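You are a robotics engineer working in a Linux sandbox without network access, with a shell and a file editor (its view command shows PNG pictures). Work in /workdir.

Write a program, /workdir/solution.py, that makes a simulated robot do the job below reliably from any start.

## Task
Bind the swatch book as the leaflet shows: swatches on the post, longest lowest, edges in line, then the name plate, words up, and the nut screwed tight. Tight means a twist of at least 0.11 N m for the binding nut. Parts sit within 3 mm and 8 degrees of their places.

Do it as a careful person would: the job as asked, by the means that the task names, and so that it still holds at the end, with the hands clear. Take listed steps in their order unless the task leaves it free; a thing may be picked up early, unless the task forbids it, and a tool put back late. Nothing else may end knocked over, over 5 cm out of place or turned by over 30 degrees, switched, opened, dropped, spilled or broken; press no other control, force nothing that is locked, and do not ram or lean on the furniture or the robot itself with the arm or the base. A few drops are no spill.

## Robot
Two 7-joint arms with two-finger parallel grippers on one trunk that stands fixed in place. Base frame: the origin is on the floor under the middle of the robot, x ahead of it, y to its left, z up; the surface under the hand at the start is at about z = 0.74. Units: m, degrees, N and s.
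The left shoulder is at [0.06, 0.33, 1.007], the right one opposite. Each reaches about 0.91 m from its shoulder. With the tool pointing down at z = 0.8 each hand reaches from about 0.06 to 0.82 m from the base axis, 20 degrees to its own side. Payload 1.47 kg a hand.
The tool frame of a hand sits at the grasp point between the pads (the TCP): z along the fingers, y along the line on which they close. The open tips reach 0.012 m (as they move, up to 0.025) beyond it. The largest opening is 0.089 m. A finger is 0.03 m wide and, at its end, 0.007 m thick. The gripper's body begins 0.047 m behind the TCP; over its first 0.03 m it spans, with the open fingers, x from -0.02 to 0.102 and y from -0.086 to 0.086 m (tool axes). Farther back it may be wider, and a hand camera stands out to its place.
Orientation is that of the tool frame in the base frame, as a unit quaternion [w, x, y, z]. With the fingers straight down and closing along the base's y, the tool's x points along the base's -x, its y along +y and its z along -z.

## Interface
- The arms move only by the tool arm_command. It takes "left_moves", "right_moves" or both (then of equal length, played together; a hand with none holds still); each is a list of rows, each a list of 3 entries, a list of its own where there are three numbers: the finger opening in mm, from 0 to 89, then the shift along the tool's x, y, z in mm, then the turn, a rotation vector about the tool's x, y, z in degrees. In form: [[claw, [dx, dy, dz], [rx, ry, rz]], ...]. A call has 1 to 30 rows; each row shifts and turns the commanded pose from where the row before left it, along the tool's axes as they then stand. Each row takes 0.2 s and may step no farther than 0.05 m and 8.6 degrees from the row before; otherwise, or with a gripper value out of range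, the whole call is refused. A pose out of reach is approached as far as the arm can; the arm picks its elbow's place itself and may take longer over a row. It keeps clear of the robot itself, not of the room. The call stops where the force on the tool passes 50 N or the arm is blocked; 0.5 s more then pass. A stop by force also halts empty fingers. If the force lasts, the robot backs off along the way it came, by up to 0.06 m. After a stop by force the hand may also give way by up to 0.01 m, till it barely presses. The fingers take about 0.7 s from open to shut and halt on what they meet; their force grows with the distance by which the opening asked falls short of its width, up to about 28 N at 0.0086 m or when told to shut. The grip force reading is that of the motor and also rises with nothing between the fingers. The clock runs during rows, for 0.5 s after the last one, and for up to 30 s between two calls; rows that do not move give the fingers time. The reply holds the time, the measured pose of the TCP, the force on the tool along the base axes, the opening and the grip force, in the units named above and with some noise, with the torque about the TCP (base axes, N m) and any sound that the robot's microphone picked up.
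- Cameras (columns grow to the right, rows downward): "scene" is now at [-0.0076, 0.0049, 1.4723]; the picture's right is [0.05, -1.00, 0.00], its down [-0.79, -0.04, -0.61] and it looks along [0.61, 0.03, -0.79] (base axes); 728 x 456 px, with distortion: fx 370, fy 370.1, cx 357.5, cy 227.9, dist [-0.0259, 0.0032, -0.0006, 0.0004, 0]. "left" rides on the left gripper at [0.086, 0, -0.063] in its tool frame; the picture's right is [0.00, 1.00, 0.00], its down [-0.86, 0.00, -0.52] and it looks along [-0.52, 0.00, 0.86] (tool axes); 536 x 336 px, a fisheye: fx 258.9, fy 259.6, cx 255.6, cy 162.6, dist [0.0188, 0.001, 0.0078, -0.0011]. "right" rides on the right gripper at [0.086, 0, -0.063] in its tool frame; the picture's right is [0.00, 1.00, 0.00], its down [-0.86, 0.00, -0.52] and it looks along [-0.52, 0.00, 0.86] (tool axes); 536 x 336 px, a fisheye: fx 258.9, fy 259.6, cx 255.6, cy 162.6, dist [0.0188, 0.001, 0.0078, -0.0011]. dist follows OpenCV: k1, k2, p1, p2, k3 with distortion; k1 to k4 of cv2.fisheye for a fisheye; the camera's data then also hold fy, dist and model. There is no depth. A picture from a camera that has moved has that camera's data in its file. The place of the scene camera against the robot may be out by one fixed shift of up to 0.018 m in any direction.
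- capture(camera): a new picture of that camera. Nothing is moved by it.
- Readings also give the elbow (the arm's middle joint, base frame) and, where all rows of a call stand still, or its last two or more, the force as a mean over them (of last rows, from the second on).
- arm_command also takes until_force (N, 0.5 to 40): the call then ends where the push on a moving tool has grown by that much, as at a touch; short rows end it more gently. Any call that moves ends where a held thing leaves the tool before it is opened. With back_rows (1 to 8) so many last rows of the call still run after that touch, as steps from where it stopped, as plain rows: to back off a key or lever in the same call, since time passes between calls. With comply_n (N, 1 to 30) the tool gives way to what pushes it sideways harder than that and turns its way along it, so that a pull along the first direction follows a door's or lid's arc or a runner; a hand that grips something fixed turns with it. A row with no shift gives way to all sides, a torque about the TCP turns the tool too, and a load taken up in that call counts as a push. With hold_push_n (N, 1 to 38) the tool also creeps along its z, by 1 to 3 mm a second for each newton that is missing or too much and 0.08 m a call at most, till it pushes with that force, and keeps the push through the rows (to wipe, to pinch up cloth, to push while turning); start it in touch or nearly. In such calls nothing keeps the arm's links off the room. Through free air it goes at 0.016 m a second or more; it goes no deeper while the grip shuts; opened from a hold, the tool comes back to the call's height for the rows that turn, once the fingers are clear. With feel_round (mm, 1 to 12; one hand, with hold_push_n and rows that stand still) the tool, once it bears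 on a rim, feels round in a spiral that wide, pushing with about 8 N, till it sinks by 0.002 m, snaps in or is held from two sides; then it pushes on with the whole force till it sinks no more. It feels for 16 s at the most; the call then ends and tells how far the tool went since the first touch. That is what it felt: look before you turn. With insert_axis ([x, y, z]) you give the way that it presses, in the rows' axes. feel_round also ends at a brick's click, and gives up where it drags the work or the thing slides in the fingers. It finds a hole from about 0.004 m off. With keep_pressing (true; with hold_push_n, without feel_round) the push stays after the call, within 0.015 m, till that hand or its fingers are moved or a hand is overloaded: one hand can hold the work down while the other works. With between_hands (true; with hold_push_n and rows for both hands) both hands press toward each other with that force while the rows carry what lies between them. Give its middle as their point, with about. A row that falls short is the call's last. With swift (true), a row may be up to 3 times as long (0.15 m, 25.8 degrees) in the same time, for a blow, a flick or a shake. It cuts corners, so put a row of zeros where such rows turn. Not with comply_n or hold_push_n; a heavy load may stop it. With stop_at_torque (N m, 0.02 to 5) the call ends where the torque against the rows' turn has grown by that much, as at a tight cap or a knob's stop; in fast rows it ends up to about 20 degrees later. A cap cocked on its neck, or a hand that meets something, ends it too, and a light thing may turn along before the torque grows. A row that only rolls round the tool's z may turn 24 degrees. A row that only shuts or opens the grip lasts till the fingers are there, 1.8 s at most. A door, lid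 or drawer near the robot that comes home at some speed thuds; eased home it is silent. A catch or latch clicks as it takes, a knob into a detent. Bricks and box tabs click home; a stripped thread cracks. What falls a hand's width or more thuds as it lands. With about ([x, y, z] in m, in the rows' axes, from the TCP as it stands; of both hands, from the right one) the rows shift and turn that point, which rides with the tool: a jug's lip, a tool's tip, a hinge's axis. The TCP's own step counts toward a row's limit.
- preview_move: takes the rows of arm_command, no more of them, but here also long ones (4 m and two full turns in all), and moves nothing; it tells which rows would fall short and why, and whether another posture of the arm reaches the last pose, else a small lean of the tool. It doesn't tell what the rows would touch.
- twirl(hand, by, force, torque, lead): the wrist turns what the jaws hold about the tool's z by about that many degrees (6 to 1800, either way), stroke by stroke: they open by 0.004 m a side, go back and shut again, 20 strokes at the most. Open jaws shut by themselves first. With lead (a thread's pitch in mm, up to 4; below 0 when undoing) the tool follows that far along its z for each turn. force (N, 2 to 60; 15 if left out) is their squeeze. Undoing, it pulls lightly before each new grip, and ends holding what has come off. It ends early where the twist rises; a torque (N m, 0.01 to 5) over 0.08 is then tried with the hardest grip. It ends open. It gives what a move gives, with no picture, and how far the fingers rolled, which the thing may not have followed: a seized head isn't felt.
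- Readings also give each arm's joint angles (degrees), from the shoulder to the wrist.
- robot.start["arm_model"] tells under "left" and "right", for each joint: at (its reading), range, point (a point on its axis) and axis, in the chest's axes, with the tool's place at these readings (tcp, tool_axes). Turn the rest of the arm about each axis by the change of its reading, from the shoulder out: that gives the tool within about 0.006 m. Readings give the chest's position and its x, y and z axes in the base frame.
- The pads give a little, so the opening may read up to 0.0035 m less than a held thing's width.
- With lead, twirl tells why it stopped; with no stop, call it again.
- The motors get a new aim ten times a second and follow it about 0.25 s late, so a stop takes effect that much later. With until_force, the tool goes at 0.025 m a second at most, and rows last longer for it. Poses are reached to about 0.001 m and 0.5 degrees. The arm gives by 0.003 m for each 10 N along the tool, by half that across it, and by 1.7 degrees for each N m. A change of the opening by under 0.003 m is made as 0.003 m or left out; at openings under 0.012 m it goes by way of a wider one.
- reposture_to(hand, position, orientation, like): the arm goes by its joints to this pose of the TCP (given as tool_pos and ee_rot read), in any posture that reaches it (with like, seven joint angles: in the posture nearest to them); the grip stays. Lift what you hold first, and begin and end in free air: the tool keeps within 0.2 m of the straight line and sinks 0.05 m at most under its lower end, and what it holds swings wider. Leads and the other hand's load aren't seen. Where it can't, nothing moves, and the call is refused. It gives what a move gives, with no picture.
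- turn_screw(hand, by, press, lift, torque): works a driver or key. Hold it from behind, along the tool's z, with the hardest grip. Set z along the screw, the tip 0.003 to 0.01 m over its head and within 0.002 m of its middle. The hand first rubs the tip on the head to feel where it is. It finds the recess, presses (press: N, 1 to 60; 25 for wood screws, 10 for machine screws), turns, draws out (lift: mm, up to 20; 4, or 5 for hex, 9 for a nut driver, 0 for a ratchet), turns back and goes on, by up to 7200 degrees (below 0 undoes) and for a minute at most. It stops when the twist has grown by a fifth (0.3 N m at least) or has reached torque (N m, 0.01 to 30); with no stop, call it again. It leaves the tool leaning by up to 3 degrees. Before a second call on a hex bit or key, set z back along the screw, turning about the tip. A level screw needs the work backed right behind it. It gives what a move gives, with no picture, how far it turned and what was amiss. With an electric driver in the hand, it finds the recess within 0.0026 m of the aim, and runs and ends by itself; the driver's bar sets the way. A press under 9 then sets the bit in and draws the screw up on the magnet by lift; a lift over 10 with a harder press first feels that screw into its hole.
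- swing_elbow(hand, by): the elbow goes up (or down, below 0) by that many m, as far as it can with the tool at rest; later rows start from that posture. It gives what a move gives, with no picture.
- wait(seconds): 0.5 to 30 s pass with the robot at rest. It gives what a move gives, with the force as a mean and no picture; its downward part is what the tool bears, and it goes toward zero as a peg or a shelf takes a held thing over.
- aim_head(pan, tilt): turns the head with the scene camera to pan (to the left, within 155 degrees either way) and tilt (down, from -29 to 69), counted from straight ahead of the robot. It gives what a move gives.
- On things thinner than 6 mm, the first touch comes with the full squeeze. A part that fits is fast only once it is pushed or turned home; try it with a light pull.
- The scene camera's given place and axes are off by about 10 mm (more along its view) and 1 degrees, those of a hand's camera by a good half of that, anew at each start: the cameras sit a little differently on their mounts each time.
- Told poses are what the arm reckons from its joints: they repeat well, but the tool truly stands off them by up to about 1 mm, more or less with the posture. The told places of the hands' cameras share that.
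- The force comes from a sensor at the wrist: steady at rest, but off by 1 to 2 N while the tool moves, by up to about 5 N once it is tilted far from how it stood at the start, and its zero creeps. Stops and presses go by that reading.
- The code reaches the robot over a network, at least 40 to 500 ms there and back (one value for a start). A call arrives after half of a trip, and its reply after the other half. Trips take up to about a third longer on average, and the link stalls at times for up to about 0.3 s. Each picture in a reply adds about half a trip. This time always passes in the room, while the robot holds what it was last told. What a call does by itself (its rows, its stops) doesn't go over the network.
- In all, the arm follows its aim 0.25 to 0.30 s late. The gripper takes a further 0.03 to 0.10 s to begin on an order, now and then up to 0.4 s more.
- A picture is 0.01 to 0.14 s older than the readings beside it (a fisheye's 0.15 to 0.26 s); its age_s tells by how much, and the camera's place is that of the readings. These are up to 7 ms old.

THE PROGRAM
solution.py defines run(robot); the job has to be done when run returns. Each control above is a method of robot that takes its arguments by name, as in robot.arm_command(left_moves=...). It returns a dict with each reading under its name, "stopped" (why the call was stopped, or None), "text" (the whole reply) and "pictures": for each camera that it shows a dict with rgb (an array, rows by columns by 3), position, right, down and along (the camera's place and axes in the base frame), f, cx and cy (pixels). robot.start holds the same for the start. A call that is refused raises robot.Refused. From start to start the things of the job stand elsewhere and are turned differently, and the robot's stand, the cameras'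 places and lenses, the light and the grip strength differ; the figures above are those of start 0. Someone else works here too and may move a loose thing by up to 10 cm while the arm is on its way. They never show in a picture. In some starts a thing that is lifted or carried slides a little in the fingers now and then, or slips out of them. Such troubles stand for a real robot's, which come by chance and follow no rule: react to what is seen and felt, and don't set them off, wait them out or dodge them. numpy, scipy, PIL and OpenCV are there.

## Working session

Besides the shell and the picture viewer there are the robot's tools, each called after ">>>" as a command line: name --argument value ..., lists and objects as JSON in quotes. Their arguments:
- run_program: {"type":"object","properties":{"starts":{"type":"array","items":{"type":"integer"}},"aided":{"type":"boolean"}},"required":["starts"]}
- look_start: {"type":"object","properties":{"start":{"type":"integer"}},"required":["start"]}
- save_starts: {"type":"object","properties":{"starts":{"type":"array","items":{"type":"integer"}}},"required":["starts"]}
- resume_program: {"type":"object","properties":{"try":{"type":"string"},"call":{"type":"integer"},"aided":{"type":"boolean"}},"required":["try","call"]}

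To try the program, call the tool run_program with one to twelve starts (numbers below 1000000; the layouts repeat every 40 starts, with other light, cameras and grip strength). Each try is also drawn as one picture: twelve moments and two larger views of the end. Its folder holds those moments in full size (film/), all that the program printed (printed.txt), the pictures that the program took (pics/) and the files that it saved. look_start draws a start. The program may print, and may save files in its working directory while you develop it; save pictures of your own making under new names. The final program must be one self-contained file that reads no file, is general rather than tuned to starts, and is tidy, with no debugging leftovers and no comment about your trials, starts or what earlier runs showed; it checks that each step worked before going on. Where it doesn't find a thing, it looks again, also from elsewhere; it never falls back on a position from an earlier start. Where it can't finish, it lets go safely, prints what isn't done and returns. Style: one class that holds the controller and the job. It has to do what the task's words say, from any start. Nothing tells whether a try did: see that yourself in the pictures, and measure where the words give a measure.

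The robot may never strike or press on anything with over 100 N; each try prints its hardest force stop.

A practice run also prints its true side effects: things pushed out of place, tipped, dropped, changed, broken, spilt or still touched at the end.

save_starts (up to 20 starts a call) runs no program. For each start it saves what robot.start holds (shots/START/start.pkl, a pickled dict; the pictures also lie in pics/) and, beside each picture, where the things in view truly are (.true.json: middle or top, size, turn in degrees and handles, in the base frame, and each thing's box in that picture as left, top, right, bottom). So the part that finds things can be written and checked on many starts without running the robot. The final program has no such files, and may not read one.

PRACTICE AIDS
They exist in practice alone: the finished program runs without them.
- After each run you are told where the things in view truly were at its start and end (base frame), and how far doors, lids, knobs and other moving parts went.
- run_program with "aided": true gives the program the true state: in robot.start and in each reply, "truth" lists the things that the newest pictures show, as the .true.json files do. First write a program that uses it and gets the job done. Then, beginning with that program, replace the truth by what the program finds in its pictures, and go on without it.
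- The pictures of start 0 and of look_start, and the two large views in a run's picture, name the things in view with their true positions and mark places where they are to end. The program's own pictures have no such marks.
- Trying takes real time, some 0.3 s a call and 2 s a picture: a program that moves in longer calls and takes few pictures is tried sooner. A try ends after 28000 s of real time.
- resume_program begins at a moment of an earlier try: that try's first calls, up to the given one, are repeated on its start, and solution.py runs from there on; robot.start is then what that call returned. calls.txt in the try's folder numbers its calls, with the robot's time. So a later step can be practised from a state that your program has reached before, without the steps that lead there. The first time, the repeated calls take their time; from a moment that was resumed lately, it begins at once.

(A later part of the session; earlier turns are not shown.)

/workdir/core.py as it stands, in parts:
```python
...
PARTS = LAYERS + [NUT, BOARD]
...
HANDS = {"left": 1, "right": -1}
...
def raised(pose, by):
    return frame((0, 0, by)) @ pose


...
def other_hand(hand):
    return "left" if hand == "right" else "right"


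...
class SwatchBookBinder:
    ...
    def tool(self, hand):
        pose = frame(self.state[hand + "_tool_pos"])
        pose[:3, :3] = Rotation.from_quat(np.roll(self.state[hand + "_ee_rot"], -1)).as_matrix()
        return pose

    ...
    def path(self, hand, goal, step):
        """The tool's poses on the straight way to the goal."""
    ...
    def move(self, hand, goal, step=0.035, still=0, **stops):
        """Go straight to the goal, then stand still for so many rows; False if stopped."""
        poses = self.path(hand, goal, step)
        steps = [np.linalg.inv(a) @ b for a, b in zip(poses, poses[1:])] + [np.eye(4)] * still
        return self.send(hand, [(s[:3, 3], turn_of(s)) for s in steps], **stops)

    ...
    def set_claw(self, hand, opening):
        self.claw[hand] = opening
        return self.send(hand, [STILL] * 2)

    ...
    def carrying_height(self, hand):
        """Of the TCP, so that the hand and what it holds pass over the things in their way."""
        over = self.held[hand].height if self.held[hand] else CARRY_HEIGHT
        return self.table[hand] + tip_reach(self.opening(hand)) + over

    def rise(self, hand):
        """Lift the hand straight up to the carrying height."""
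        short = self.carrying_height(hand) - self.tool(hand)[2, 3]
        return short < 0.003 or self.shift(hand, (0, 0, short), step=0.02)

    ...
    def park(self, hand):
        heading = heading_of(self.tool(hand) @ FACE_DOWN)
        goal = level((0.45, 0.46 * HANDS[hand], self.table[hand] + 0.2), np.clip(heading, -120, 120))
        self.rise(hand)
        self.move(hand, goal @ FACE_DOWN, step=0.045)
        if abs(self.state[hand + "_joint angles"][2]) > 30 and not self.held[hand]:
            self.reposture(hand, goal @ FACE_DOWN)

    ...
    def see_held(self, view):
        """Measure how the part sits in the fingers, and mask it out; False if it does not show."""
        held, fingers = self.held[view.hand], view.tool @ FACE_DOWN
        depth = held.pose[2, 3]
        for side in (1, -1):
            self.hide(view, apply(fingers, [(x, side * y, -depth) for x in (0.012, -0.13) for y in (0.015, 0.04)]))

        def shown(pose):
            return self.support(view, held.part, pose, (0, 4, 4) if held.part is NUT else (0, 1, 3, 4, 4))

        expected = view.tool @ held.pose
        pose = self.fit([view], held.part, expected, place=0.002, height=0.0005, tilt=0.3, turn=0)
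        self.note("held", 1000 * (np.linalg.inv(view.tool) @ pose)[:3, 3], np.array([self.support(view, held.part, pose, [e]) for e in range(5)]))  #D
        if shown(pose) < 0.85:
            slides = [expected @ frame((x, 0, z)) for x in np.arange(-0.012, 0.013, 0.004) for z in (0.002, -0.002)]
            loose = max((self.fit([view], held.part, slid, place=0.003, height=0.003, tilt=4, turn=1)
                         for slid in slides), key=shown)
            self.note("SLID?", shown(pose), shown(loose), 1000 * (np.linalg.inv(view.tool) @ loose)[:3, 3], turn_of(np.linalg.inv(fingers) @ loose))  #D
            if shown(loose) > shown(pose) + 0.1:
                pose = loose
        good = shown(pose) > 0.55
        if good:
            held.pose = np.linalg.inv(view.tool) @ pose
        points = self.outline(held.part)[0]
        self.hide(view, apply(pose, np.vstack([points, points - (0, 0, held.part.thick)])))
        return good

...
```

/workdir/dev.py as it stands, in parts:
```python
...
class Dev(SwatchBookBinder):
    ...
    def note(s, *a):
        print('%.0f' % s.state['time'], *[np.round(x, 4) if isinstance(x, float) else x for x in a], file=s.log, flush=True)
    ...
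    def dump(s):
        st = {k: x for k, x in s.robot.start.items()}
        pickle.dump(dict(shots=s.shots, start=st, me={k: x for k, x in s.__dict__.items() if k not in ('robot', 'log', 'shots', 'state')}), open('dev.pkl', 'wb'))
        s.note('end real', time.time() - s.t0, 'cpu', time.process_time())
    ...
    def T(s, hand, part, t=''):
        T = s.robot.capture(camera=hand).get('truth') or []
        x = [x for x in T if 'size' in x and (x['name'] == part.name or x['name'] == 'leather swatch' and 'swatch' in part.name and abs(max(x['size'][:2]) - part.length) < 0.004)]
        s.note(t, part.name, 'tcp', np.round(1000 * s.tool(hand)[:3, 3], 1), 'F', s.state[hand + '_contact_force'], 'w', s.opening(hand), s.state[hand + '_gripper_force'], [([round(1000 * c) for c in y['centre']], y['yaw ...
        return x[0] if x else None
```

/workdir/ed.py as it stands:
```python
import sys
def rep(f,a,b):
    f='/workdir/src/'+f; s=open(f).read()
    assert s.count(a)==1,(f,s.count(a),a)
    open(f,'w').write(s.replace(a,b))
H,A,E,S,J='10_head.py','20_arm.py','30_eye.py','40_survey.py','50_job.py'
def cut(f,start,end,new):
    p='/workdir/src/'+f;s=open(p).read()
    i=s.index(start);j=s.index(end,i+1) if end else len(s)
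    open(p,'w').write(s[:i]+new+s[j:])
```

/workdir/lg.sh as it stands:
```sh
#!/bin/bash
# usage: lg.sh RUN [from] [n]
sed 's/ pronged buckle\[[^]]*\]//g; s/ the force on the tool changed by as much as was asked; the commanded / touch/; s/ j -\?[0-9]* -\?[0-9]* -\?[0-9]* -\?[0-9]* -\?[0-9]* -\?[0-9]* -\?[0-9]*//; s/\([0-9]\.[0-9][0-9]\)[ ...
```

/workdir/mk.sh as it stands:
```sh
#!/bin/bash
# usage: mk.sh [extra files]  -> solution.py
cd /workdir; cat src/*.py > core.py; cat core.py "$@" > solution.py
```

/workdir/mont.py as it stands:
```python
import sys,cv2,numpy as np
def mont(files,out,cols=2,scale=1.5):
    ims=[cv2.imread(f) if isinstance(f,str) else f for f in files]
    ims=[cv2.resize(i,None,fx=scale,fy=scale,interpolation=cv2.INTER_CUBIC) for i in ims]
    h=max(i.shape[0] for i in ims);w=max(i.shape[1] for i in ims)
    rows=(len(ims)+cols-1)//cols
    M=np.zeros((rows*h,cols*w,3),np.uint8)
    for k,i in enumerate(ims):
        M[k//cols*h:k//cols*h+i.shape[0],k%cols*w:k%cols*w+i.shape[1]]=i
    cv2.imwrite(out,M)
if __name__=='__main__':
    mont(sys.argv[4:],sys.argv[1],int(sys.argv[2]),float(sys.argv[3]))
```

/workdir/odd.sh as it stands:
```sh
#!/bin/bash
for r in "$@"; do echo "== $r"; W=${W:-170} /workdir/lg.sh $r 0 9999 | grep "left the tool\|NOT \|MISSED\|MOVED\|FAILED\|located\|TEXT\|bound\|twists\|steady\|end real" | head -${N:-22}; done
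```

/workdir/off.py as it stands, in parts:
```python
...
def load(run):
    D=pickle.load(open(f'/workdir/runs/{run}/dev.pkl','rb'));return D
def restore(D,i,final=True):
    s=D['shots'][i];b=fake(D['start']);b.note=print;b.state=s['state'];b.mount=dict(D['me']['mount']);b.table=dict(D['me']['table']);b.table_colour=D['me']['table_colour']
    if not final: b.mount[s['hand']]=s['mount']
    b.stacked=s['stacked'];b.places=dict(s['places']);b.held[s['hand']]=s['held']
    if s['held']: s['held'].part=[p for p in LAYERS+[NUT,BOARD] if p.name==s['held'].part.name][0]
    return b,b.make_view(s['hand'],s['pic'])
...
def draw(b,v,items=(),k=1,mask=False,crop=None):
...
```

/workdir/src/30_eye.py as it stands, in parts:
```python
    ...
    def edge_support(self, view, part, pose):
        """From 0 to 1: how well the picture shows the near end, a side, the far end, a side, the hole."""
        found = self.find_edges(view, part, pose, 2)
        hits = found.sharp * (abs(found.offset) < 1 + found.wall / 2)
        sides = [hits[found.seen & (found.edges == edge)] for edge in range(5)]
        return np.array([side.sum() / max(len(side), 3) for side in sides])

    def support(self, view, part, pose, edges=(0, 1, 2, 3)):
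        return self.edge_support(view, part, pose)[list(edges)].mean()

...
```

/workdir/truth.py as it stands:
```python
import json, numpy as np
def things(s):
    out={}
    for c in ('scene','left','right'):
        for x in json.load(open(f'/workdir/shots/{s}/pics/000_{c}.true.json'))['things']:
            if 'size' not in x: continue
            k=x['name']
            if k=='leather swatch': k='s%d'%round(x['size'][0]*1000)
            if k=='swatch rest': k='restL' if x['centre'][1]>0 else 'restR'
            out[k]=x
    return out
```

>>> run_program --starts '[3,18,30]' --aided true

```text
start 3: the program ran to its end; ended at 963 s after 432 calls; force stops 0; side effects: none; picture: runs/028_start3/film.png
truly, at the start (base frame, m): back board middle [0.703, 0.104, 0.762], turned 169.0 degrees; leather swatch middle [0.695, -0.112, 0.758], turned -109.0 degrees; leather swatch middle [0.573, 0.295, 0.758], turned -92.0 degrees; leather swatch middle [0.547, -0.062, 0.758], turned -109.0 degrees; leather swatch middle [0.729, 0.29, 0.758], turned -92.0 degrees; leather swatch middle [0.495, 0.298, 0.758], turned -92.0 degrees; leather swatch middle [0.769, -0.137, 0.758], turned -109.0 degrees; leather swatch middle [0.651, 0.293, 0.758], turned -92.0 degrees; leather swatch middle [0.621, -0.087, 0.758], turned -109.0 degrees; name plate middle [0.565, 0.155, 0.758], turned -94.0 degrees; binding nut middle [0.476, 0.145, 0.746], turned 111.0 degrees; plate block middle [0.565, 0.155, 0.748], turned -94.0 degrees; swatch rest middle [0.612, 0.294, 0.748], turned -92.0 degrees; swatch rest middle [0.658, -0.1, 0.748], turned -109.0 degrees
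truly, at the end (base frame, m): back board middle [0.56, 0.065, 0.762], turned 167.0 degrees; leather swatch middle [0.568, 0.063, 0.746], turned 167.0 degrees; leather swatch middle [0.575, 0.061, 0.749], turned 167.0 degrees; leather swatch middle [0.581, 0.06, 0.752], turned 167.0 degrees; leather swatch middle [0.588, 0.058, 0.755], turned 167.0 degrees; leather swatch middle [0.594, 0.057, 0.758], turned 167.0 degrees; leather swatch middle [0.601, 0.055, 0.761], turned 167.0 degrees; leather swatch middle [0.606, 0.054, 0.764], turned 167.0 degrees; leather swatch middle [0.613, 0.052, 0.767], turned 167.0 degrees; name plate middle [0.62, 0.051, 0.771], turned 167.0 degrees; binding nut middle [0.628, 0.049, 0.779], turned 56.0 degrees; brown mailer left front ear middle [0.556, -0.421, 0.741], turned to -0.0 degrees (shut 90.0, open 0.0); brown mailer front wall middle [0.555, -0.53, 0.741], turned to 0.0 degrees (shut 90.0, open 0.0); brown mailer left outer wall middle [0.64, -0.41, 0.741], turned to -0.0 degrees (shut 90.0, open 0.0); brown mailer middle [0.64, -0.53, 0.741], turned -90.0 degrees; brown mailer left wall top middle [0.64, -0.375, 0.741], turned to 0.0 degrees (shut 90.0, open 0.0)
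truly, parts that move: brown mailer left front ear turns from 90 (shut) to 0 (open) degrees: -0 at the start, -0 to -0 on the way, -0 at the end; brown mailer front wall turns from 90 (shut) to 0 (open) degrees: 0 at the start, 0 to 0 on the way, 0 at the end; brown mailer left wall top turns from 90 (shut) to 0 (open) degrees: 0 at the start, 0 to 0 on the way, 0 at the end; brown mailer left outer wall turns from 90 (shut) to 0 (open) degrees: -0 at the start, -0 to -0 on the way, -0 at the end; brown mailer left inner wall turns from 90 (shut) to 0 (open) degrees: 0 at the start, 0 to 0 on the way, 0 at the end; brown mailer right front ear turns from 90 (shut) to 0 (open) degrees: -0 at the start, -0 to -0 on the way, -0 at the end; brown mailer left back ear turns from 90 (shut) to 0 (open) degrees: 0 at the start, 0 to 0 on the way, 0 at the end; brown mailer left lid wing turns from 90 (shut) to 0 (open) degrees: 0 at the start, 0 to 0 on the way, 0 at the end
The book is bound; the nut bore a twist of 0.19 N m.

start 18: the program ran to its end; ended at 890 s after 438 calls; force stops 0; side effects: none; picture: runs/028_start18/film.png
truly, at the start (base frame, m): back board middle [0.686, 0.088, 0.762], turned -98.0 degrees; leather swatch middle [0.642, -0.136, 0.758], turned -101.0 degrees; leather swatch middle [0.569, 0.317, 0.758], turned -94.0 degrees; leather swatch middle [0.488, -0.107, 0.758], turned -101.0 degrees; leather swatch middle [0.725, 0.307, 0.758], turned -94.0 degrees; leather swatch middle [0.491, 0.322, 0.758], turned -94.0 degrees; leather swatch middle [0.718, -0.15, 0.758], turned -101.0 degrees; leather swatch middle [0.647, 0.312, 0.758], turned -94.0 degrees; leather swatch middle [0.565, -0.121, 0.758], turned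 -101.0 degrees; name plate middle [0.512, 0.088, 0.758], turned -77.0 degrees; binding nut middle [0.6, 0.196, 0.746], turned 5.0 degrees; swatch rest middle [0.603, -0.128, 0.748], turned -101.0 degrees; plate block middle [0.512, 0.088, 0.748], turned -77.0 degrees; swatch rest middle [0.608, 0.314, 0.748], turned -94.0 degrees; brown mailer left inner wall middle [0.59, -0.341, 0.741], turned to 0.0 degrees (shut 90.0, open 0.0); brown mailer left wall top middle [0.59, -0.375, 0.741], turned to 0.0 degrees (shut 90.0, open 0.0)
truly, at the end (base frame, m): back board middle [0.632, 0.017, 0.762], turned -1.0 degrees; leather swatch middle [0.624, 0.017, 0.746], turned -1.0 degrees; leather swatch middle [0.617, 0.016, 0.749], turned -1.0 degrees; leather swatch middle [0.611, 0.016, 0.752], turned -1.0 degrees; leather swatch middle [0.603, 0.016, 0.755], turned -1.0 degrees; leather swatch middle [0.597, 0.017, 0.758], turned 0.0 degrees; leather swatch middle [0.591, 0.017, 0.761], turned 0.0 degrees; leather swatch middle [0.585, 0.017, 0.764], turned -1.0 degrees; leather swatch middle [0.578, 0.017, 0.767], turned -1.0 degrees; name plate middle [0.57, 0.017, 0.771], turned -1.0 degrees; binding nut middle [0.562, 0.017, 0.779], turned -41.0 degrees; brown mailer left front ear middle [0.506, -0.421, 0.741], turned to -0.0 degrees (shut 90.0, open 0.0); brown mailer front wall middle [0.505, -0.53, 0.741], turned to 0.0 degrees (shut 90.0, open 0.0); brown mailer left outer wall middle [0.59, -0.41, 0.741], turned to -0.0 degrees (shut 90.0, open 0.0); brown mailer middle [0.59, -0.53, 0.741], turned -90.0 degrees; brown mailer left wall top middle [0.59, -0.375, 0.741], turned to 0.0 degrees (shut 90.0, open 0.0)
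truly, parts that move: brown mailer left inner wall turns from 90 (shut) to 0 (open) degrees: 0 at the start, 0 to 0 on the way, 0 at the end; brown mailer left wall top turns from 90 (shut) to 0 (open) degrees: 0 at the start, 0 to 0 on the way, 0 at the end; brown mailer left front ear turns from 90 (shut) to 0 (open) degrees: -0 at the start, -0 to -0 on the way, -0 at the end; brown mailer front wall turns from 90 (shut) to 0 (open) degrees: 0 at the start, 0 to 0 on the way, 0 at the end; brown mailer left outer wall turns from 90 (shut) to 0 (open) degrees: -0 at the start, -0 to -0 on the way, -0 at the end; brown mailer left back ear turns from 90 (shut) to 0 (open) degrees: 0 at the start, 0 to 0 on the way, 0 at the end
The book is bound; the nut bore a twist of 0.17 N m.

start 30: the program ran to its end; ended at 765 s after 392 calls; force stops 0; side effects: none; picture: runs/028_start30/film.png
truly, at the start (base frame, m): back board middle [0.759, -0.055, 0.762], turned 65.0 degrees; leather swatch middle [0.669, -0.286, 0.758], turned -82.0 degrees; leather swatch middle [0.575, 0.15, 0.758], turned -90.0 degrees; leather swatch middle [0.515, -0.308, 0.758], turned -82.0 degrees; leather swatch middle [0.731, 0.151, 0.758], turned -90.0 degrees; leather swatch middle [0.497, 0.149, 0.758], turned -90.0 degrees; leather swatch middle [0.746, -0.276, 0.758], turned -82.0 degrees; leather swatch middle [0.653, 0.15, 0.758], turned -90.0 degrees; leather swatch middle [0.592, -0.297, 0.758], turned -82.0 degrees; name plate middle [0.646, -0.078, 0.758], turned -77.0 degrees; binding nut middle [0.584, 0.012, 0.746], turned -158.0 degrees; swatch rest middle [0.614, 0.15, 0.748], turned -90.0 degrees; swatch rest middle [0.631, -0.292, 0.748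], turned -82.0 degrees; plate block middle [0.646, -0.078, 0.748], turned -77.0 degrees
truly, at the end (base frame, m): back board middle [0.523, -0.043, 0.762], turned 93.0 degrees; leather swatch middle [0.524, -0.053, 0.746], turned 93.0 degrees; leather swatch middle [0.524, -0.059, 0.749], turned 93.0 degrees; leather swatch middle [0.524, -0.065, 0.752], turned 93.0 degrees; leather swatch middle [0.525, -0.072, 0.755], turned 93.0 degrees; leather swatch middle [0.525, -0.078, 0.758], turned 93.0 degrees; leather swatch middle [0.525, -0.085, 0.761], turned 93.0 degrees; leather swatch middle [0.526, -0.091, 0.764], turned 93.0 degrees; leather swatch middle [0.526, -0.098, 0.767], turned 93.0 degrees; name plate middle [0.527, -0.105, 0.771], turned 93.0 degrees; binding nut middle [0.527, -0.113, 0.779], turned 163.0 degrees; brown mailer left front ear middle [0.556, -0.571, 0.741], turned to -0.0 degrees (shut 90.0, open 0.0); brown mailer left inner wall middle [0.64, -0.491, 0.741], turned to 0.0 degrees (shut 90.0, open 0.0); pronged buckle middle [0.66, 0.52, 0.762], turned -2.0 degrees; brown mailer left wall top middle [0.64, -0.525, 0.741], turned to 0.0 degrees (shut 90.0, open 0.0); brown mailer left outer wall middle [0.64, -0.56, 0.741], turned to -0.0 degrees (shut 90.0, open 0.0)
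truly, parts that move: brown mailer left front ear turns from 90 (shut) to 0 (open) degrees: -0 at the start, -0 to -0 on the way, -0 at the end; brown mailer left inner wall turns from 90 (shut) to 0 (open) degrees: 0 at the start, 0 to 0 on the way, 0 at the end; brown mailer left wall top turns from 90 (shut) to 0 (open) degrees: 0 at the start, 0 to 0 on the way, 0 at the end; brown mailer left outer wall turns from 90 (shut) to 0 (open) degrees: -0 at the start, -0 to -0 on the way, -0 at the end
The book is bound; the nut bore a twist of 0.20 N m.
```

```bash
cd /workdir; sed -i 's/left the tool\\|NOT /left the tool\\|confirm \\|DRAG\\|SLID\\|NOT /; s/located\\|//' odd.sh; W=210 N=30 ./odd.sh 028_start3 028_start18 028_start30; grep -h "grasp\|gripped back" runs/028_start3/dev.txt | head -12 | cut -c1-170
```

```text
== 028_start3
258 stop left <genexpr>  the held thing left the tool; the commanded pose is now the measured  F [-0.2, -0.6, 0.2] p [0.5656, 0.2355, 0.824]
260 THREAD FAILED brown swatch 0.0429
266 NOT ON POST brown swatch
282 confirm brown swatch [555.51 252.02 761.98] 67.0631 2.0993 [1.   0.75 1.   0.68] [1.   0.94 0.94 0.97] [np.True_, np.True_] True
355 SLID? 0.82 0.90 [25.56 -0.74 15.56] [ 0.08  2.85 -0.04]
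458 SLID? 0.79 0.81 [24.07  0.2  16.85] [ 1.14 -2.09  0.14]
644 SLID? 0.81 0.81 [15.83  0.24 15.1 ] [-0.05 -0.18 -0.05]
660 SLID? 0.79 0.79 [15.89  0.27 15.07] [-0.06 -0.12 -0.04]
694 stop left rise  the held thing left the tool; the commanded pose is now the measured  F [0.1, 0.8, -0.2] p [0.4754, 0.1449, 0.829]
694 PICK MISSED binding nut 0.0181
710 confirm binding nut [473.81 144.24 753.4 ] 0.002 1.5831 [1. 1. 1. 1.] [1. 1. 1. 1.] [np.True_, np.True_] True
815 steady 0.0022 0.475 True [-1.41  0.55 -0.2 ] [3.0, 19.1, 25.5, 135.5, 84.5, 15.8, -125.3]
941 twists [ 0.    0.   -0.03  0.08  0.19  0.1   0.21]
953 bound 0.19 -0.0013 []
963 end real 1430.3019 cpu 50.7502
== 028_start18
193 SLID? 0.76 0.76 [24.6   0.56 16.28] [ 0.41 -0.65 -0.1 ]
603 SLID? 0.71 0.74 [14.68  0.43 17.49] [-0.    1.06  0.07]
721 steady 0.0027 0.475 True [-1.71 -0.06 -0.6 ] [-15.5, 75.0, 58.9, 76.8, -46.2, 33.0, -32.1]
863 twists [0.   0.   0.04 0.17 0.14 0.17]
876 bound 0.17 0.0002 []
890 end real 1438.4669 cpu 52.1809
== 028_start30
527 SLID? 0.73 0.8 [14.05  0.51 17.16] [-0.65  0.62  0.01]
615 steady 0.0032 0.344 True [ 1.01  0.8  -0.5 ] [-13.0, 33.0, 45.8, 129.2, 50.8, 2.3, -97.8]
743 twists [ 0.    0.    0.03  0.02  0.09  0.2   0.14  0.07  0.07 -0.04  0.14  0.22]
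754 bound 0.2 0.0006 []
765 end real 1184.5225 cpu 54.7139
148 grasp back board left grip 0.055 turn 0 bite 6.0 slant 0.0 tilt 0.0 True
170 gripped back board 0.0581 16.3 [54.89  0.06 16.88] [-0.1, 0.4, 3.0] height 0.0278
186 grasp black swatch right grip 0.025 turn 0 bite 6.0 slant 0.0 tilt 0.0 True
234 grasp brown swatch left grip 0.025 turn 0 bite 6.0 slant 0.0 tilt 0.0 True
282 grasp brown swatch left grip 0.025 turn 0 bite 5.3862 slant 0.0 tilt 2.0993 True
329 grasp red swatch right grip 0.025 turn 0 bite 6.0 slant 0.0 tilt 0.0 True
382 grasp blue swatch left grip 0.025 turn 0 bite 6.0 slant 0.0 tilt 0.0 True
435 grasp green swatch left grip 0.025 turn 0 bite 6.0 slant 0.0 tilt 0.0 True
473 grasp orange swatch right grip 0.035 turn 0 bite 6.0 slant 4.0 tilt 4.0 True
526 grasp tan swatch left grip 0.025 turn 0 bite 6.0 slant 0.0 tilt 0.0 True
568 grasp white swatch right grip 0.025 turn 0 bite 6.0 slant 0.0 tilt 0.0 True
616 grasp name plate left grip 0.015 turn 0 bite 6.0 slant 0.0 tilt 0.0 True
```

```bash
cd /workdir && python3 - <<'EOF'
from ed import *
rep(J,'''self.note("held", 1000 * (np.linalg.inv(view.tool) @ pose)[:3, 3], np.array([self.support(view, held.part, pose, [e]) for e in range(5)]))''','''self.note("held", 1000 * (np.linalg.inv(expected) @ pose)[:3, 3], self.edge_support(view, held.part, pose))''')
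EOF
cat > r_drop.py <<'EOF'
class Drop(Dev):
    def travel(s, hand, goal, still=2):
        h = s.held[hand]
        if h and s.left.get(h.part.name, 0) > 0:
            s.left[h.part.name] -= 1
            other = other_hand(hand)
            if HANDS[other] * (s.tool(other)[1, 3] - goal[1, 3]) < 0.3: s.park(other)
            s.rise(hand)
            above = raised(goal, max(0, s.carrying_height(hand) - goal[2, 3]))
            P = s.path(hand, above, 0.005); f = s.rng.uniform(0.1, 1)
            s.move(hand, P[int(f * (len(P) - 1))])
            c = s.claw[hand]; s.set_claw(hand, h.part.width + 0.006); s.set_claw(hand, c)
            s.T(hand, h.part, 'DROPPED %.2f' % f)
            return False
        return super().travel(hand, goal, still)
    def add(s, part):
        t = s.state['time']; super().add(part); s.note('ADDED', part.name, 'in %.0f' % (s.state['time'] - t))
    def bind(s): return 0
def run(robot):
    b = Drop(robot); b.left = {p.name: 1 for p in PARTS}; b.rng = np.random.default_rng(int(1e5 * abs(robot.start['left_tool_pos'][1])))
    try:
        b.run()
    finally:
        b.dump()
EOF
./mk.sh dev.py r_drop.py
```

```text
(no output)
```

>>> run_program --starts '[8,25,39,2]' --aided true

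```text
start 8: the program ran to its end; ended at 1289 s after 639 calls; force stops 0; side effects: none; picture: runs/029_start8/film.png
truly, at the start (base frame, m): back board middle [0.702, 0.006, 0.762], turned -84.0 degrees; leather swatch middle [0.67, -0.206, 0.758], turned -86.0 degrees; leather swatch middle [0.626, 0.261, 0.758], turned -88.0 degrees; leather swatch middle [0.514, -0.217, 0.758], turned -86.0 degrees; leather swatch middle [0.782, 0.268, 0.758], turned -88.0 degrees; leather swatch middle [0.548, 0.258, 0.758], turned -88.0 degrees; leather swatch middle [0.748, -0.201, 0.758], turned -86.0 degrees; leather swatch middle [0.704, 0.264, 0.758], turned -88.0 degrees; leather swatch middle [0.592, -0.212, 0.758], turned -86.0 degrees; name plate middle [0.549, 0.057, 0.758], turned -124.0 degrees; binding nut middle [0.47, 0.203, 0.746], turned 104.0 degrees; plate block middle [0.549, 0.057, 0.748], turned -124.0 degrees; swatch rest middle [0.631, -0.209, 0.748], turned -86.0 degrees; swatch rest middle [0.665, 0.263, 0.748], turned -88.0 degrees
truly, at the end (base frame, m): back board middle [0.576, -0.042, 0.762], turned -3.0 degrees; leather swatch middle [0.567, -0.041, 0.746], turned -3.0 degrees; leather swatch middle [0.561, -0.042, 0.749], turned -3.0 degrees; leather swatch middle [0.555, -0.041, 0.752], turned -3.0 degrees; leather swatch middle [0.548, -0.04, 0.755], turned -2.0 degrees; leather swatch middle [0.542, -0.04, 0.758], turned -3.0 degrees; leather swatch middle [0.535, -0.04, 0.761], turned -3.0 degrees; leather swatch middle [0.528, -0.039, 0.764], turned -3.0 degrees; leather swatch middle [0.608, -0.113, 0.744], turned -25.0 degrees; name plate middle [0.548, 0.058, 0.758], turned -124.0 degrees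; binding nut middle [0.47, 0.203, 0.746], turned 104.0 degrees; brown mailer left front ear middle [0.556, -0.471, 0.741], turned to -0.0 degrees (shut 90.0, open 0.0); brown mailer front wall middle [0.555, -0.58, 0.741], turned to 0.0 degrees (shut 90.0, open 0.0); brown mailer left outer wall middle [0.64, -0.46, 0.741], turned to -0.0 degrees (shut 90.0, open 0.0); brown mailer left wall top middle [0.64, -0.425, 0.741], turned to 0.0 degrees (shut 90.0, open 0.0); brown mailer left inner wall middle [0.64, -0.391, 0.741], turned to 0.0 degrees (shut 90.0, open 0.0)
truly, parts that move: brown mailer left front ear turns from 90 (shut) to 0 (open) degrees: -0 at the start, -0 to -0 on the way, -0 at the end; brown mailer front wall turns from 90 (shut) to 0 (open) degrees: 0 at the start, 0 to 0 on the way, 0 at the end; brown mailer left outer wall turns from 90 (shut) to 0 (open) degrees: -0 at the start, -0 to -0 on the way, -0 at the end; brown mailer left wall top turns from 90 (shut) to 0 (open) degrees: 0 at the start, 0 to 0 on the way, 0 at the end; brown mailer left inner wall turns from 90 (shut) to 0 (open) degrees: 0 at the start, 0 to 0 on the way, 0 at the end; brown mailer left back ear turns from 90 (shut) to 0 (open) degrees: 0 at the start, 0 to 0 on the way, 0 at the end
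Stopped: the white swatch did not go onto the post. Not done: white swatch on the post, name plate on the post, binding nut on the post, edges in line, nut tight.

start 25: the program ran to its end; ended at 1283 s after 689 calls; force stops 0; side effects: none; picture: runs/029_start25/film.png
truly, at the start (base frame, m): back board middle [0.654, -0.104, 0.762], turned -94.0 degrees; leather swatch middle [0.695, -0.345, 0.758], turned -82.0 degrees; leather swatch middle [0.564, 0.091, 0.758], turned -85.0 degrees; leather swatch middle [0.54, -0.368, 0.758], turned -82.0 degrees; leather swatch middle [0.72, 0.104, 0.758], turned -85.0 degrees; leather swatch middle [0.486, 0.085, 0.758], turned -85.0 degrees; leather swatch middle [0.772, -0.334, 0.758], turned -82.0 degrees; leather swatch middle [0.642, 0.097, 0.758], turned -85.0 degrees; leather swatch middle [0.617, -0.357, 0.758], turned -82.0 degrees; name plate middle [0.542, -0.124, 0.758], turned -80.0 degrees; binding nut middle [0.718, -0.104, 0.746], turned 91.0 degrees; plate block middle [0.542, -0.124, 0.748], turned -80.0 degrees; swatch rest middle [0.656, -0.351, 0.748], turned -82.0 degrees; swatch rest middle [0.603, 0.094, 0.748], turned -85.0 degrees; brown mailer left inner wall middle [0.64, -0.541, 0.741], turned to 0.0 degrees (shut 90.0, open 0.0); brown mailer left wall top middle [0.64, -0.575, 0.741], turned to 0.0 degrees (shut 90.0, open 0.0)
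truly, at the end (base frame, m): back board middle [0.564, -0.041, 0.762], turned -172.0 degrees; leather swatch middle [0.573, -0.042, 0.746], turned -171.0 degrees; leather swatch middle [0.58, -0.04, 0.749], turned -171.0 degrees; leather swatch middle [0.586, -0.038, 0.752], turned -172.0 degrees; leather swatch middle [0.592, -0.037, 0.755], turned -172.0 degrees; leather swatch middle [0.599, -0.036, 0.758], turned -172.0 degrees; leather swatch middle [0.605, -0.035, 0.761], turned -172.0 degrees; leather swatch middle [0.612, -0.033, 0.764], turned -173.0 degrees; leather swatch middle [0.618, -0.034, 0.767], turned -172.0 degrees; name plate middle [0.625, -0.032, 0.77], turned -172.0 degrees; binding nut middle [0.634, -0.031, 0.785], turned 96.0 degrees; pronged buckle middle [0.66, 0.47, 0.762], turned -2.0 degrees; brown mailer left front ear middle [0.556, -0.621, 0.741], turned to -0.0 degrees (shut 90.0, open 0.0); pronged buckle middle [0.66, 0.53, 0.762], turned 2.0 degrees; brown mailer left inner wall middle [0.64, -0.541, 0.741], turned to 0.0 degrees (shut 90.0, open 0.0); brown mailer left wall top middle [0.64, -0.575, 0.741], turned to 0.0 degrees (shut 90.0, open 0.0)
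truly, parts that move: brown mailer left inner wall turns from 90 (shut) to 0 (open) degrees: 0 at the start, 0 to 0 on the way, 0 at the end; brown mailer left wall top turns from 90 (shut) to 0 (open) degrees: 0 at the start, 0 to 0 on the way, 0 at the end; brown mailer left front ear turns from 90 (shut) to 0 (open) degrees: -0 at the start, -0 to -0 on the way, -0 at the end; brown mailer left outer wall turns from 90 (shut) to 0 (open) degrees: -0 at the start, -0 to -0 on the way, -0 at the end
The book is bound; the nut bore a twist of 0.00 N m.

start 39: the program ran to its end; ended at 1006 s after 451 calls; force stops 0; side effects: none; picture: runs/029_start39/film.png
truly, at the start (base frame, m): back board middle [0.673, -0.12, 0.762], turned -14.0 degrees; leather swatch middle [0.598, -0.313, 0.758], turned -100.0 degrees; leather swatch middle [0.527, 0.099, 0.758], turned -93.0 degrees; leather swatch middle [0.445, -0.285, 0.758], turned -100.0 degrees; leather swatch middle [0.683, 0.092, 0.758], turned -93.0 degrees; leather swatch middle [0.449, 0.103, 0.758], turned -93.0 degrees; leather swatch middle [0.675, -0.327, 0.758], turned -100.0 degrees; leather swatch middle [0.605, 0.096, 0.758], turned -93.0 degrees; leather swatch middle [0.521, -0.299, 0.758], turned -100.0 degrees; name plate middle [0.47, -0.056, 0.758], turned -93.0 degrees; binding nut middle [0.749, 0.049, 0.746], turned 131.0 degrees; swatch rest middle [0.56, -0.306, 0.748], turned -100.0 degrees; swatch rest middle [0.566, 0.098, 0.748], turned -93.0 degrees; plate block middle [0.47, -0.056, 0.748], turned -93.0 degrees; brown mailer left inner wall middle [0.59, -0.541, 0.741], turned to 0.0 degrees (shut 90.0, open 0.0); brown mailer left wall top middle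 [0.59, -0.575, 0.741], turned to 0.0 degrees (shut 90.0, open 0.0)
truly, at the end (base frame, m): back board middle [0.619, -0.047, 0.762], turned -1.0 degrees; leather swatch middle [0.61, -0.046, 0.746], turned -1.0 degrees; leather swatch middle [0.604, -0.046, 0.749], turned -1.0 degrees; leather swatch middle [0.597, -0.046, 0.752], turned -1.0 degrees; leather swatch middle [0.59, -0.046, 0.755], turned -1.0 degrees; leather swatch middle [0.546, 0.036, 0.753], turned 91.0 degrees; leather swatch middle [0.675, -0.327, 0.758], turned -100.0 degrees; leather swatch middle [0.598, 0.108, 0.758], turned -94.0 degrees; leather swatch middle [0.521, -0.299, 0.758], turned -100.0 degrees; name plate middle [0.47, -0.056, 0.758], turned -93.0 degrees; binding nut middle [0.749, 0.049, 0.746], turned 131.0 degrees; pronged buckle middle [0.61, 0.47, 0.762], turned -2.0 degrees; pronged buckle middle [0.61, 0.53, 0.762], turned 2.0 degrees; brown mailer left inner wall middle [0.59, -0.541, 0.741], turned to 0.0 degrees (shut 90.0, open 0.0); brown mailer left front ear middle [0.506, -0.621, 0.741], turned to -0.0 degrees (shut 90.0, open 0.0); brown mailer left wall top middle [0.59, -0.575, 0.741], turned to 0.0 degrees (shut 90.0, open 0.0)
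truly, parts that move: brown mailer left inner wall turns from 90 (shut) to 0 (open) degrees: 0 at the start, 0 to 0 on the way, 0 at the end; brown mailer left wall top turns from 90 (shut) to 0 (open) degrees: 0 at the start, 0 to 0 on the way, 0 at the end; brown mailer left front ear turns from 90 (shut) to 0 (open) degrees: -0 at the start, -0 to -0 on the way, -0 at the end
Stopped: the green swatch did not go onto the post. Not done: green swatch on the post, orange swatch on the post, tan swatch on the post, white swatch on the post, name plate on the post, binding nut on the post, edges in line, nut tight.

start 2: the program ran to its end; ended at 289 s after 124 calls; force stops 0; side effects: none; picture: runs/029_start2/film.png
truly, at the start (base frame, m): back board middle [0.631, 0.096, 0.762], turned -84.0 degrees; leather swatch middle [0.637, -0.152, 0.758], turned -112.0 degrees; leather swatch middle [0.587, 0.294, 0.758], turned -93.0 degrees; leather swatch middle [0.492, -0.094, 0.758], turned -112.0 degrees; leather swatch middle [0.743, 0.286, 0.758], turned -93.0 degrees; leather swatch middle [0.509, 0.297, 0.758], turned -93.0 degrees; leather swatch middle [0.709, -0.181, 0.758], turned -112.0 degrees; leather swatch middle [0.665, 0.29, 0.758], turned -93.0 degrees; leather swatch middle [0.565, -0.123, 0.758], turned -112.0 degrees; name plate middle [0.464, 0.106, 0.758], turned -70.0 degrees; binding nut middle [0.726, 0.073, 0.746], turned 143.0 degrees; plate block middle [0.464, 0.106, 0.748], turned -70.0 degrees; swatch rest middle [0.601, -0.137, 0.748], turned -112.0 degrees; swatch rest middle [0.626, 0.292, 0.748], turned -93.0 degrees; brown mailer left inner wall middle [0.59, -0.341, 0.741], turned to 0.0 degrees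 (shut 90.0, open 0.0); brown mailer left wall top middle [0.59, -0.375, 0.741], turned to 0.0 degrees (shut 90.0, open 0.0)
truly, at the end (base frame, m): back board middle [0.602, 0.065, 0.762], turned -67.0 degrees; leather swatch middle [0.629, -0.061, 0.754], turned -88.0 degrees; leather swatch middle [0.587, 0.294, 0.758], turned -93.0 degrees; leather swatch middle [0.492, -0.094, 0.758], turned -112.0 degrees; leather swatch middle [0.743, 0.286, 0.758], turned -93.0 degrees; leather swatch middle [0.509, 0.297, 0.758], turned -93.0 degrees; leather swatch middle [0.709, -0.181, 0.758], turned -112.0 degrees; leather swatch middle [0.665, 0.29, 0.758], turned -93.0 degrees; leather swatch middle [0.565, -0.123, 0.758], turned -112.0 degrees; name plate middle [0.464, 0.106, 0.758], turned -70.0 degrees; binding nut middle [0.726, 0.073, 0.746], turned 143.0 degrees; brown mailer left front ear middle [0.506, -0.421, 0.741], turned to -0.0 degrees (shut 90.0, open 0.0); brown mailer front wall middle [0.505, -0.53, 0.741], turned to 0.0 degrees (shut 90.0, open 0.0); brown mailer left outer wall middle [0.59, -0.41, 0.741], turned to -0.0 degrees (shut 90.0, open 0.0); brown mailer middle [0.59, -0.53, 0.741], turned -90.0 degrees; brown mailer left wall top middle [0.59, -0.375, 0.741], turned to 0.0 degrees (shut 90.0, open 0.0)
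truly, parts that move: brown mailer left inner wall turns from 90 (shut) to 0 (open) degrees: 0 at the start, 0 to 0 on the way, 0 at the end; brown mailer left wall top turns from 90 (shut) to 0 (open) degrees: 0 at the start, 0 to 0 on the way, 0 at the end; brown mailer left front ear turns from 90 (shut) to 0 (open) degrees: -0 at the start, -0 to -0 on the way, -0 at the end; brown mailer front wall turns from 90 (shut) to 0 (open) degrees: 0 at the start, 0 to 0 on the way, 0 at the end; brown mailer left outer wall turns from 90 (shut) to 0 (open) degrees: -0 at the start, -0 to -0 on the way, -0 at the end; brown mailer left back ear turns from 90 (shut) to 0 (open) degrees: 0 at the start, 0 to 0 on the way, 0 at the end
Stopped: the back board is nowhere to be seen. Not done: black swatch on the post, brown swatch on the post, red swatch on the post, blue swatch on the post, green swatch on the post, orange swatch on the post, tan swatch on the post, white swatch on the post, name plate on the post, binding nut on the post, edges in line, nut tight.
```

```bash
cd /workdir; cat > dl.sh <<'EOF'
#!/bin/bash
# drop summary
for r in "$@"; do echo "== $r"; grep "DROPPED\|ADDED" /workdir/runs/$r/dev.txt | sed 's/ tcp.*\[(\[/ [/; s/)\]//; s/ swatch//' | awk '/DROPPED/{printf "%s ", $0; next} {print "->", $NF}' | sed 's/DROPPED //' | cut -c1-150; echo; done
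EOF
chmod +x dl.sh; ./dl.sh 029_start{8,25,39,2}; W=200 ./lg.sh 029_start2 195 40
```

```text
== 029_start8
152 0.74 back board [614, -40, 762], -23.0, 0 227 DROPPED 0.85 black [639, -77, 746], -16.0, 6 -> 165
311 0.68 brown [608, 97, 741], 85.0, 0 -> 120
434 0.36 red [551, -157, 760], -58.0, 5 -> 80
514 0.83 blue [638, 26, 749], 45.0, 8 -> 92
602 0.43 green [562, 140, 744], 155.0, 3 -> 116
721 0.18 orange [711, -175, 758], -71.0, 0 -> 79
793 0.49 tan [654, 116, 741], 140.0, 0 -> 78
877 0.48 white [601, -121, 753], -48.0, 22 

== 029_start25
159 0.84 back board [572, -54, 771], -164.0, 21 228 DROPPED 0.11 black [674, -317, 757], -90.0, 18 -> 230
412 0.44 brown [544, 26, 757], -122.0, 8 -> 114
500 0.92 red [537, -73, 755], -164.0, 7 -> 120
625 0.67 blue [599, 1, 758], -142.0, 2 -> 91
715 0.49 green [514, 20, 758], -128.0, 0 -> 81
791 0.56 orange [637, -156, 741], -135.0, 0 -> 71
866 0.34 tan [615, 51, 758], -114.0, 0 -> 77
939 0.67 white [594, -150, 752], -144.0, 26 -> 152
1090 0.12 name plate [560, -109, 753], -80.0, 26 -> 135
1226 0.20 binding nut [689, -95, 746], 83.0, 0 -> 68

== 029_start39
150 0.30 back board [658, -100, 762], -11.0, 0 213 DROPPED 0.20 black [614, -267, 759], -81.0, 2 -> 148
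298 0.57 brown [572, 56, 760], 112.0, 9 -> 119
420 0.79 red [608, -109, 747], -23.0, 8 -> 124
539 0.52 blue [648, 46, 761], 134.0, 2 -> 93
634 0.61 green [561, 33, 753], 99.0, 13 

== 029_start2
146 0.91 back board [602, 65, 762], -67.0, 0 178 DROPPED 0.56 black [629, -61, 754], -88.0, 9 

195 look 17 left inspect/locate/look_at
199 look 18 left inspect/locate/look_at
211 look 19 right inspect/locate/look_at
216 look 20 right inspect/locate/look_at
221 look 21 left inspect/locate/look_at
226 look 22 left inspect/locate/look_at
230 look 23 right inspect/locate/look_at
235 look 24 right inspect/locate/look_at
241 look 25 left inspect/locate/look_at
245 look 26 left inspect/locate/look_at
249 look 27 left inspect/locate/look_at
257 look 28 right inspect/locate/look_at
261 look 29 right inspect/locate/look_at
266 look 30 left inspect/locate/look_at
271 look 31 left inspect/locate/look_at
276 look 32 right inspect/locate/look_at
280 look 33 right inspect/locate/look_at
289 end real 261.9839 cpu 73.5491
```

```bash
cd /workdir && W=220 ./lg.sh 029_start2 178 5; echo; W=175 ./lg.sh 029_start8 877 200 | grep -v "look_at$\|seen back\|look_at s" | head -34; echo;  W=175 ./lg.sh 029_start39 634 200 | grep -v "look_at$\|seen back" | head -30
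cat > v/t.py <<'EOF'
import sys;sys.path.insert(0,'/workdir')
from off import *
ims=[]
for run,tag in (('029_start2',15),('029_start8',None),('029_start39',None)):
    D=load(run);sh=D['shots']
    idx=[tag] if tag else [i for i,x in enumerate(sh) if 'confirm' in x['tag'] and x['stacked']==sh[-1]['stacked']][:1]+[i for i,x in enumerate(sh) if 'confirm' in x['tag']][-1:]
    for i in idx:
        b,v=restore(D,i);ims.append(draw(b,v,[],1.3,crop=(90,20,430,300)))
mont(ims,'v/a.png',3,1)
EOF
python3 v/t.py
```

```text
178 DROPPED 0.56 black swatch tcp [627.9 -26.6 823.4] F [0.0, -0.7, -0.7] w 0.0437 0.1 [([629, -61, 754], -88.0, 9)]
178 THREAD FAILED black swatch 0.0437
182 look 15 right add/inspect/look_at s154[629, -61, 754, -88, 9]
182 seen back board [ 0.96 -0.04  0.  ] 0.3324 [0.74 0.92 0.13 0.97 0.  ] False
182 BOOK NOT FOUND

877 DROPPED 0.48 white swatch tcp [ 592.3 -141.8  822.9] F [-0.8, -0.5, 0.0] w 0.044 0.1 [([601, -121, 753], -48.0, 22)]
877 THREAD FAILED white swatch 0.044
882 layer white swatch [0.14 0.05]
882 NOT ON POST white swatch
900 confirm white swatch [ 602.07 -121.67  753.84] 130.9542 21.1815 [1. 1. 1. 1.] [1. 1. 1. 1.] [np.True_, np.True_] True
900 grasp white swatch right grip 0.025 turn 0 bite 2.7238 slant 0.0 tilt 21.1815 True
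904 look 83 right add/add/pick
904 seen white swatch [ 0.34  0.24 -0.15] -0.0431 [1. 1. 1. 1. 1.] True
909 at pick [-0.07  0.22  0.37] grip 0.025 turn 0 bite 2.5737
910 gripped white swatch 0.0445 0.6 [25.33  0.85 23.27] [-0.2, 0.0, 3.9] height 0.0738
911 PICK MISSED white swatch 0.0445
931 confirm white swatch [ 604.19 -119.84  752.8 ] 133.295 20.2839 [1. 1. 1. 1.] [1. 1. 1. 1.] [np.True_, np.True_] True
931 grasp white swatch right grip 0.015 turn 0 bite 1.8147 slant 0.0 tilt 20.2839 True
931 DRAG white swatch [-18.79   6.84   0.  ]
942 stop right lower  touch F [-0.5, -0.2, 0.5] p [0.6037, -0.1189, 0.7828]
959 confirm white swatch [ 602.39 -118.69  752.48] 134.9448 21.8024 [1. 1. 1. 1.] [1. 1. 1. 1.] [np.True_, np.True_] True
959 grasp white swatch right grip 0.015 turn 0 bite 1.0299 slant 0.0 tilt 21.8024 True
959 DRAG white swatch [-18.79   6.84   0.  ]
970 stop right lower  touch F [-0.9, -0.2, 0.4] p [0.6023, -0.1184, 0.7826]
987 confirm white swatch [ 600.74 -117.04  753.34] 136.6255 23.2858 [1. 1. 1. 1.] [1. 1. 1. 1.] [np.True_, np.True_] True
987 grasp white swatch right grip 0.015 turn 0 bite 1.0947 slant 0.0 tilt 23.2858 True
987 DRAG white swatch [-40.   0.   0.]
999 stop right lower  touch F [-1.0, -0.4, 0.3] p [0.6007, -0.1169, 0.7823]
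1011 reposture right [ 0.45 -0.46  0.94] [29.0, -13.2, -45.1, 131.6, -10.8, 58.2, 80.3]
1023 confirm white swatch [549.57  78.64 706.34] -35.1595 6.7596 [0.01 0.   0.   0.14] [1. 1. 1. 1.] [np.True_, np.True_] False
1027 reposture left [0.45 0.46 0.94] [-62.8, -12.1, 42.4, 131.3, 9.7, 58.1, -116.2]
1039 confirm white swatch [ 595.31 -112.27  751.86] 142.7792 20.9732 [1. 1. 1. 1.] [1. 1. 1. 1.] [np.True_, np.True_] True
1039 grasp white swatch right grip 0.025 turn 0 bite 1.1495 slant 0.0 tilt 20.9732 True
1039 DRAG white swatch [-40.   0.   0.]
1051 stop right lower  touch F [-1.6, -0.5, 1.6] p [0.5951, -0.1114, 0.781]
1074 confirm white swatch [548.22  74.47 727.37] -35.2988 53.642 [0.24 0.54 0.   0.02] [1.   0.82 0.   0.93] [np.True_, np.True_] False
1087 confirm white swatch [ 591.78 -108.12  750.94] 147.5027 19.1742 [1. 1. 1. 1.] [1. 1. 1. 1.] [np.True_, np.True_] True
1087 grasp white swatch right grip 0.025 turn 0 bite -4.3441 slant 0.0 tilt 19.1742 True
1087 DRAG white swatch [-40.   0.   0.]

634 DROPPED 0.61 green swatch tcp [559.6  20.5 822.5] F [-0.1, 0.2, 0.2] w 0.0436 0.1 [([561, 33, 753], 99.0, 13)]
634 THREAD FAILED green swatch 0.0436
641 look 54 left add/inspect/look_at s102[561, 33, 753, 99, 13]
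641 layer green swatch [0.11 0.05]
641 NOT ON POST green swatch
660 confirm green swatch [560.22  32.82 754.34] -80.4269 12.9173 [1.   0.48 1.   0.75] [0.95 0.58 0.95 0.82] [np.True_, np.True_] True
660 grasp green swatch left grip 0.035 turn 0 bite -8.1108 slant 12.9173 tilt 0.0 True
660 DRAG green swatch [-10.    17.32   0.  ]
672 stop left lower  touch F [0.4, 0.2, 0.9] p [0.5602, 0.0327, 0.7796]
681 look 58 left pick/locate/look_at s102[552, 46, 753, 98, 13] s76[598, 107, 758, -94, 0] restL[559, 109, 748, -93, 0]
691 confirm green swatch [552.1   46.2  754.45] -81.2314 12.8802 [0.81 0.51 0.99 0.58] [0.97 0.67 0.97 0.75] [np.True_, np.True_] True
691 grasp green swatch left grip 0.015 turn 0 bite -7.2244 slant 6.4401 tilt 6.4401 True
691 DRAG green swatch [  3.47 -19.7    0.  ]
703 stop left lower  touch F [0.8, 0.2, 1.2] p [0.5522, 0.0459, 0.7798]
712 look 61 left pick/locate/look_at s102[551, 42, 753, 97, 14]
722 confirm green swatch [551.22  41.5  753.75] -82.466 13.4158 [0.9  0.57 0.99 0.56] [0.95 0.66 0.97 0.71] [np.True_, np.True_] True
722 grasp green swatch left grip 0.025 turn 0 bite -7.6946 slant 6.7079 tilt 6.7079 True
722 DRAG green swatch [ 10.   -17.32   0.  ]
734 stop left lower  touch F [0.2, 0.3, 1.5] p [0.5508, 0.0428, 0.7795]
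753 confirm green swatch [550.96  41.6  754.67] -82.8505 13.6358 [0.88 0.55 1.   0.55] [0.95 0.64 1.   0.72] [np.True_, np.True_] True
753 grasp green swatch left grip 0.025 turn 0 bite -6.8629 slant 6.8179 tilt 6.8179 True
753 DRAG green swatch [  3.47 -19.7    0.  ]
765 stop left lower  touch F [0.7, 0.1, 1.3] p [0.5511, 0.0425, 0.7794]
774 look 67 left pick/locate/look_at s102[550, 37, 753, 96, 14]
784 confirm green swatch [550.03  37.08 754.28] -83.9394 13.2033 [1.   0.47 0.97 0.55] [1.   0.57 0.99 0.71] [np.True_, np.True_] True
784 grasp green swatch left grip 0.025 turn 0 bite -7.0293 slant 6.6017 tilt 6.6017 True
784 DRAG green swatch [ 3.47 19.7   0.  ]
796 stop left lower  touch F [0.1, 0.0, 1.4] p [0.5493, 0.038, 0.7797]
814 confirm green swatch [549.48  38.21 753.91] -84.1689 13.0749 [0.94 0.43 1.   0.51] [0.97 0.52 0.98 0.71] [np.True_, np.True_] True
814 grasp green swatch left grip 0.025 turn 0 bite -7.3249 slant 6.5374 tilt 6.5374 True
```

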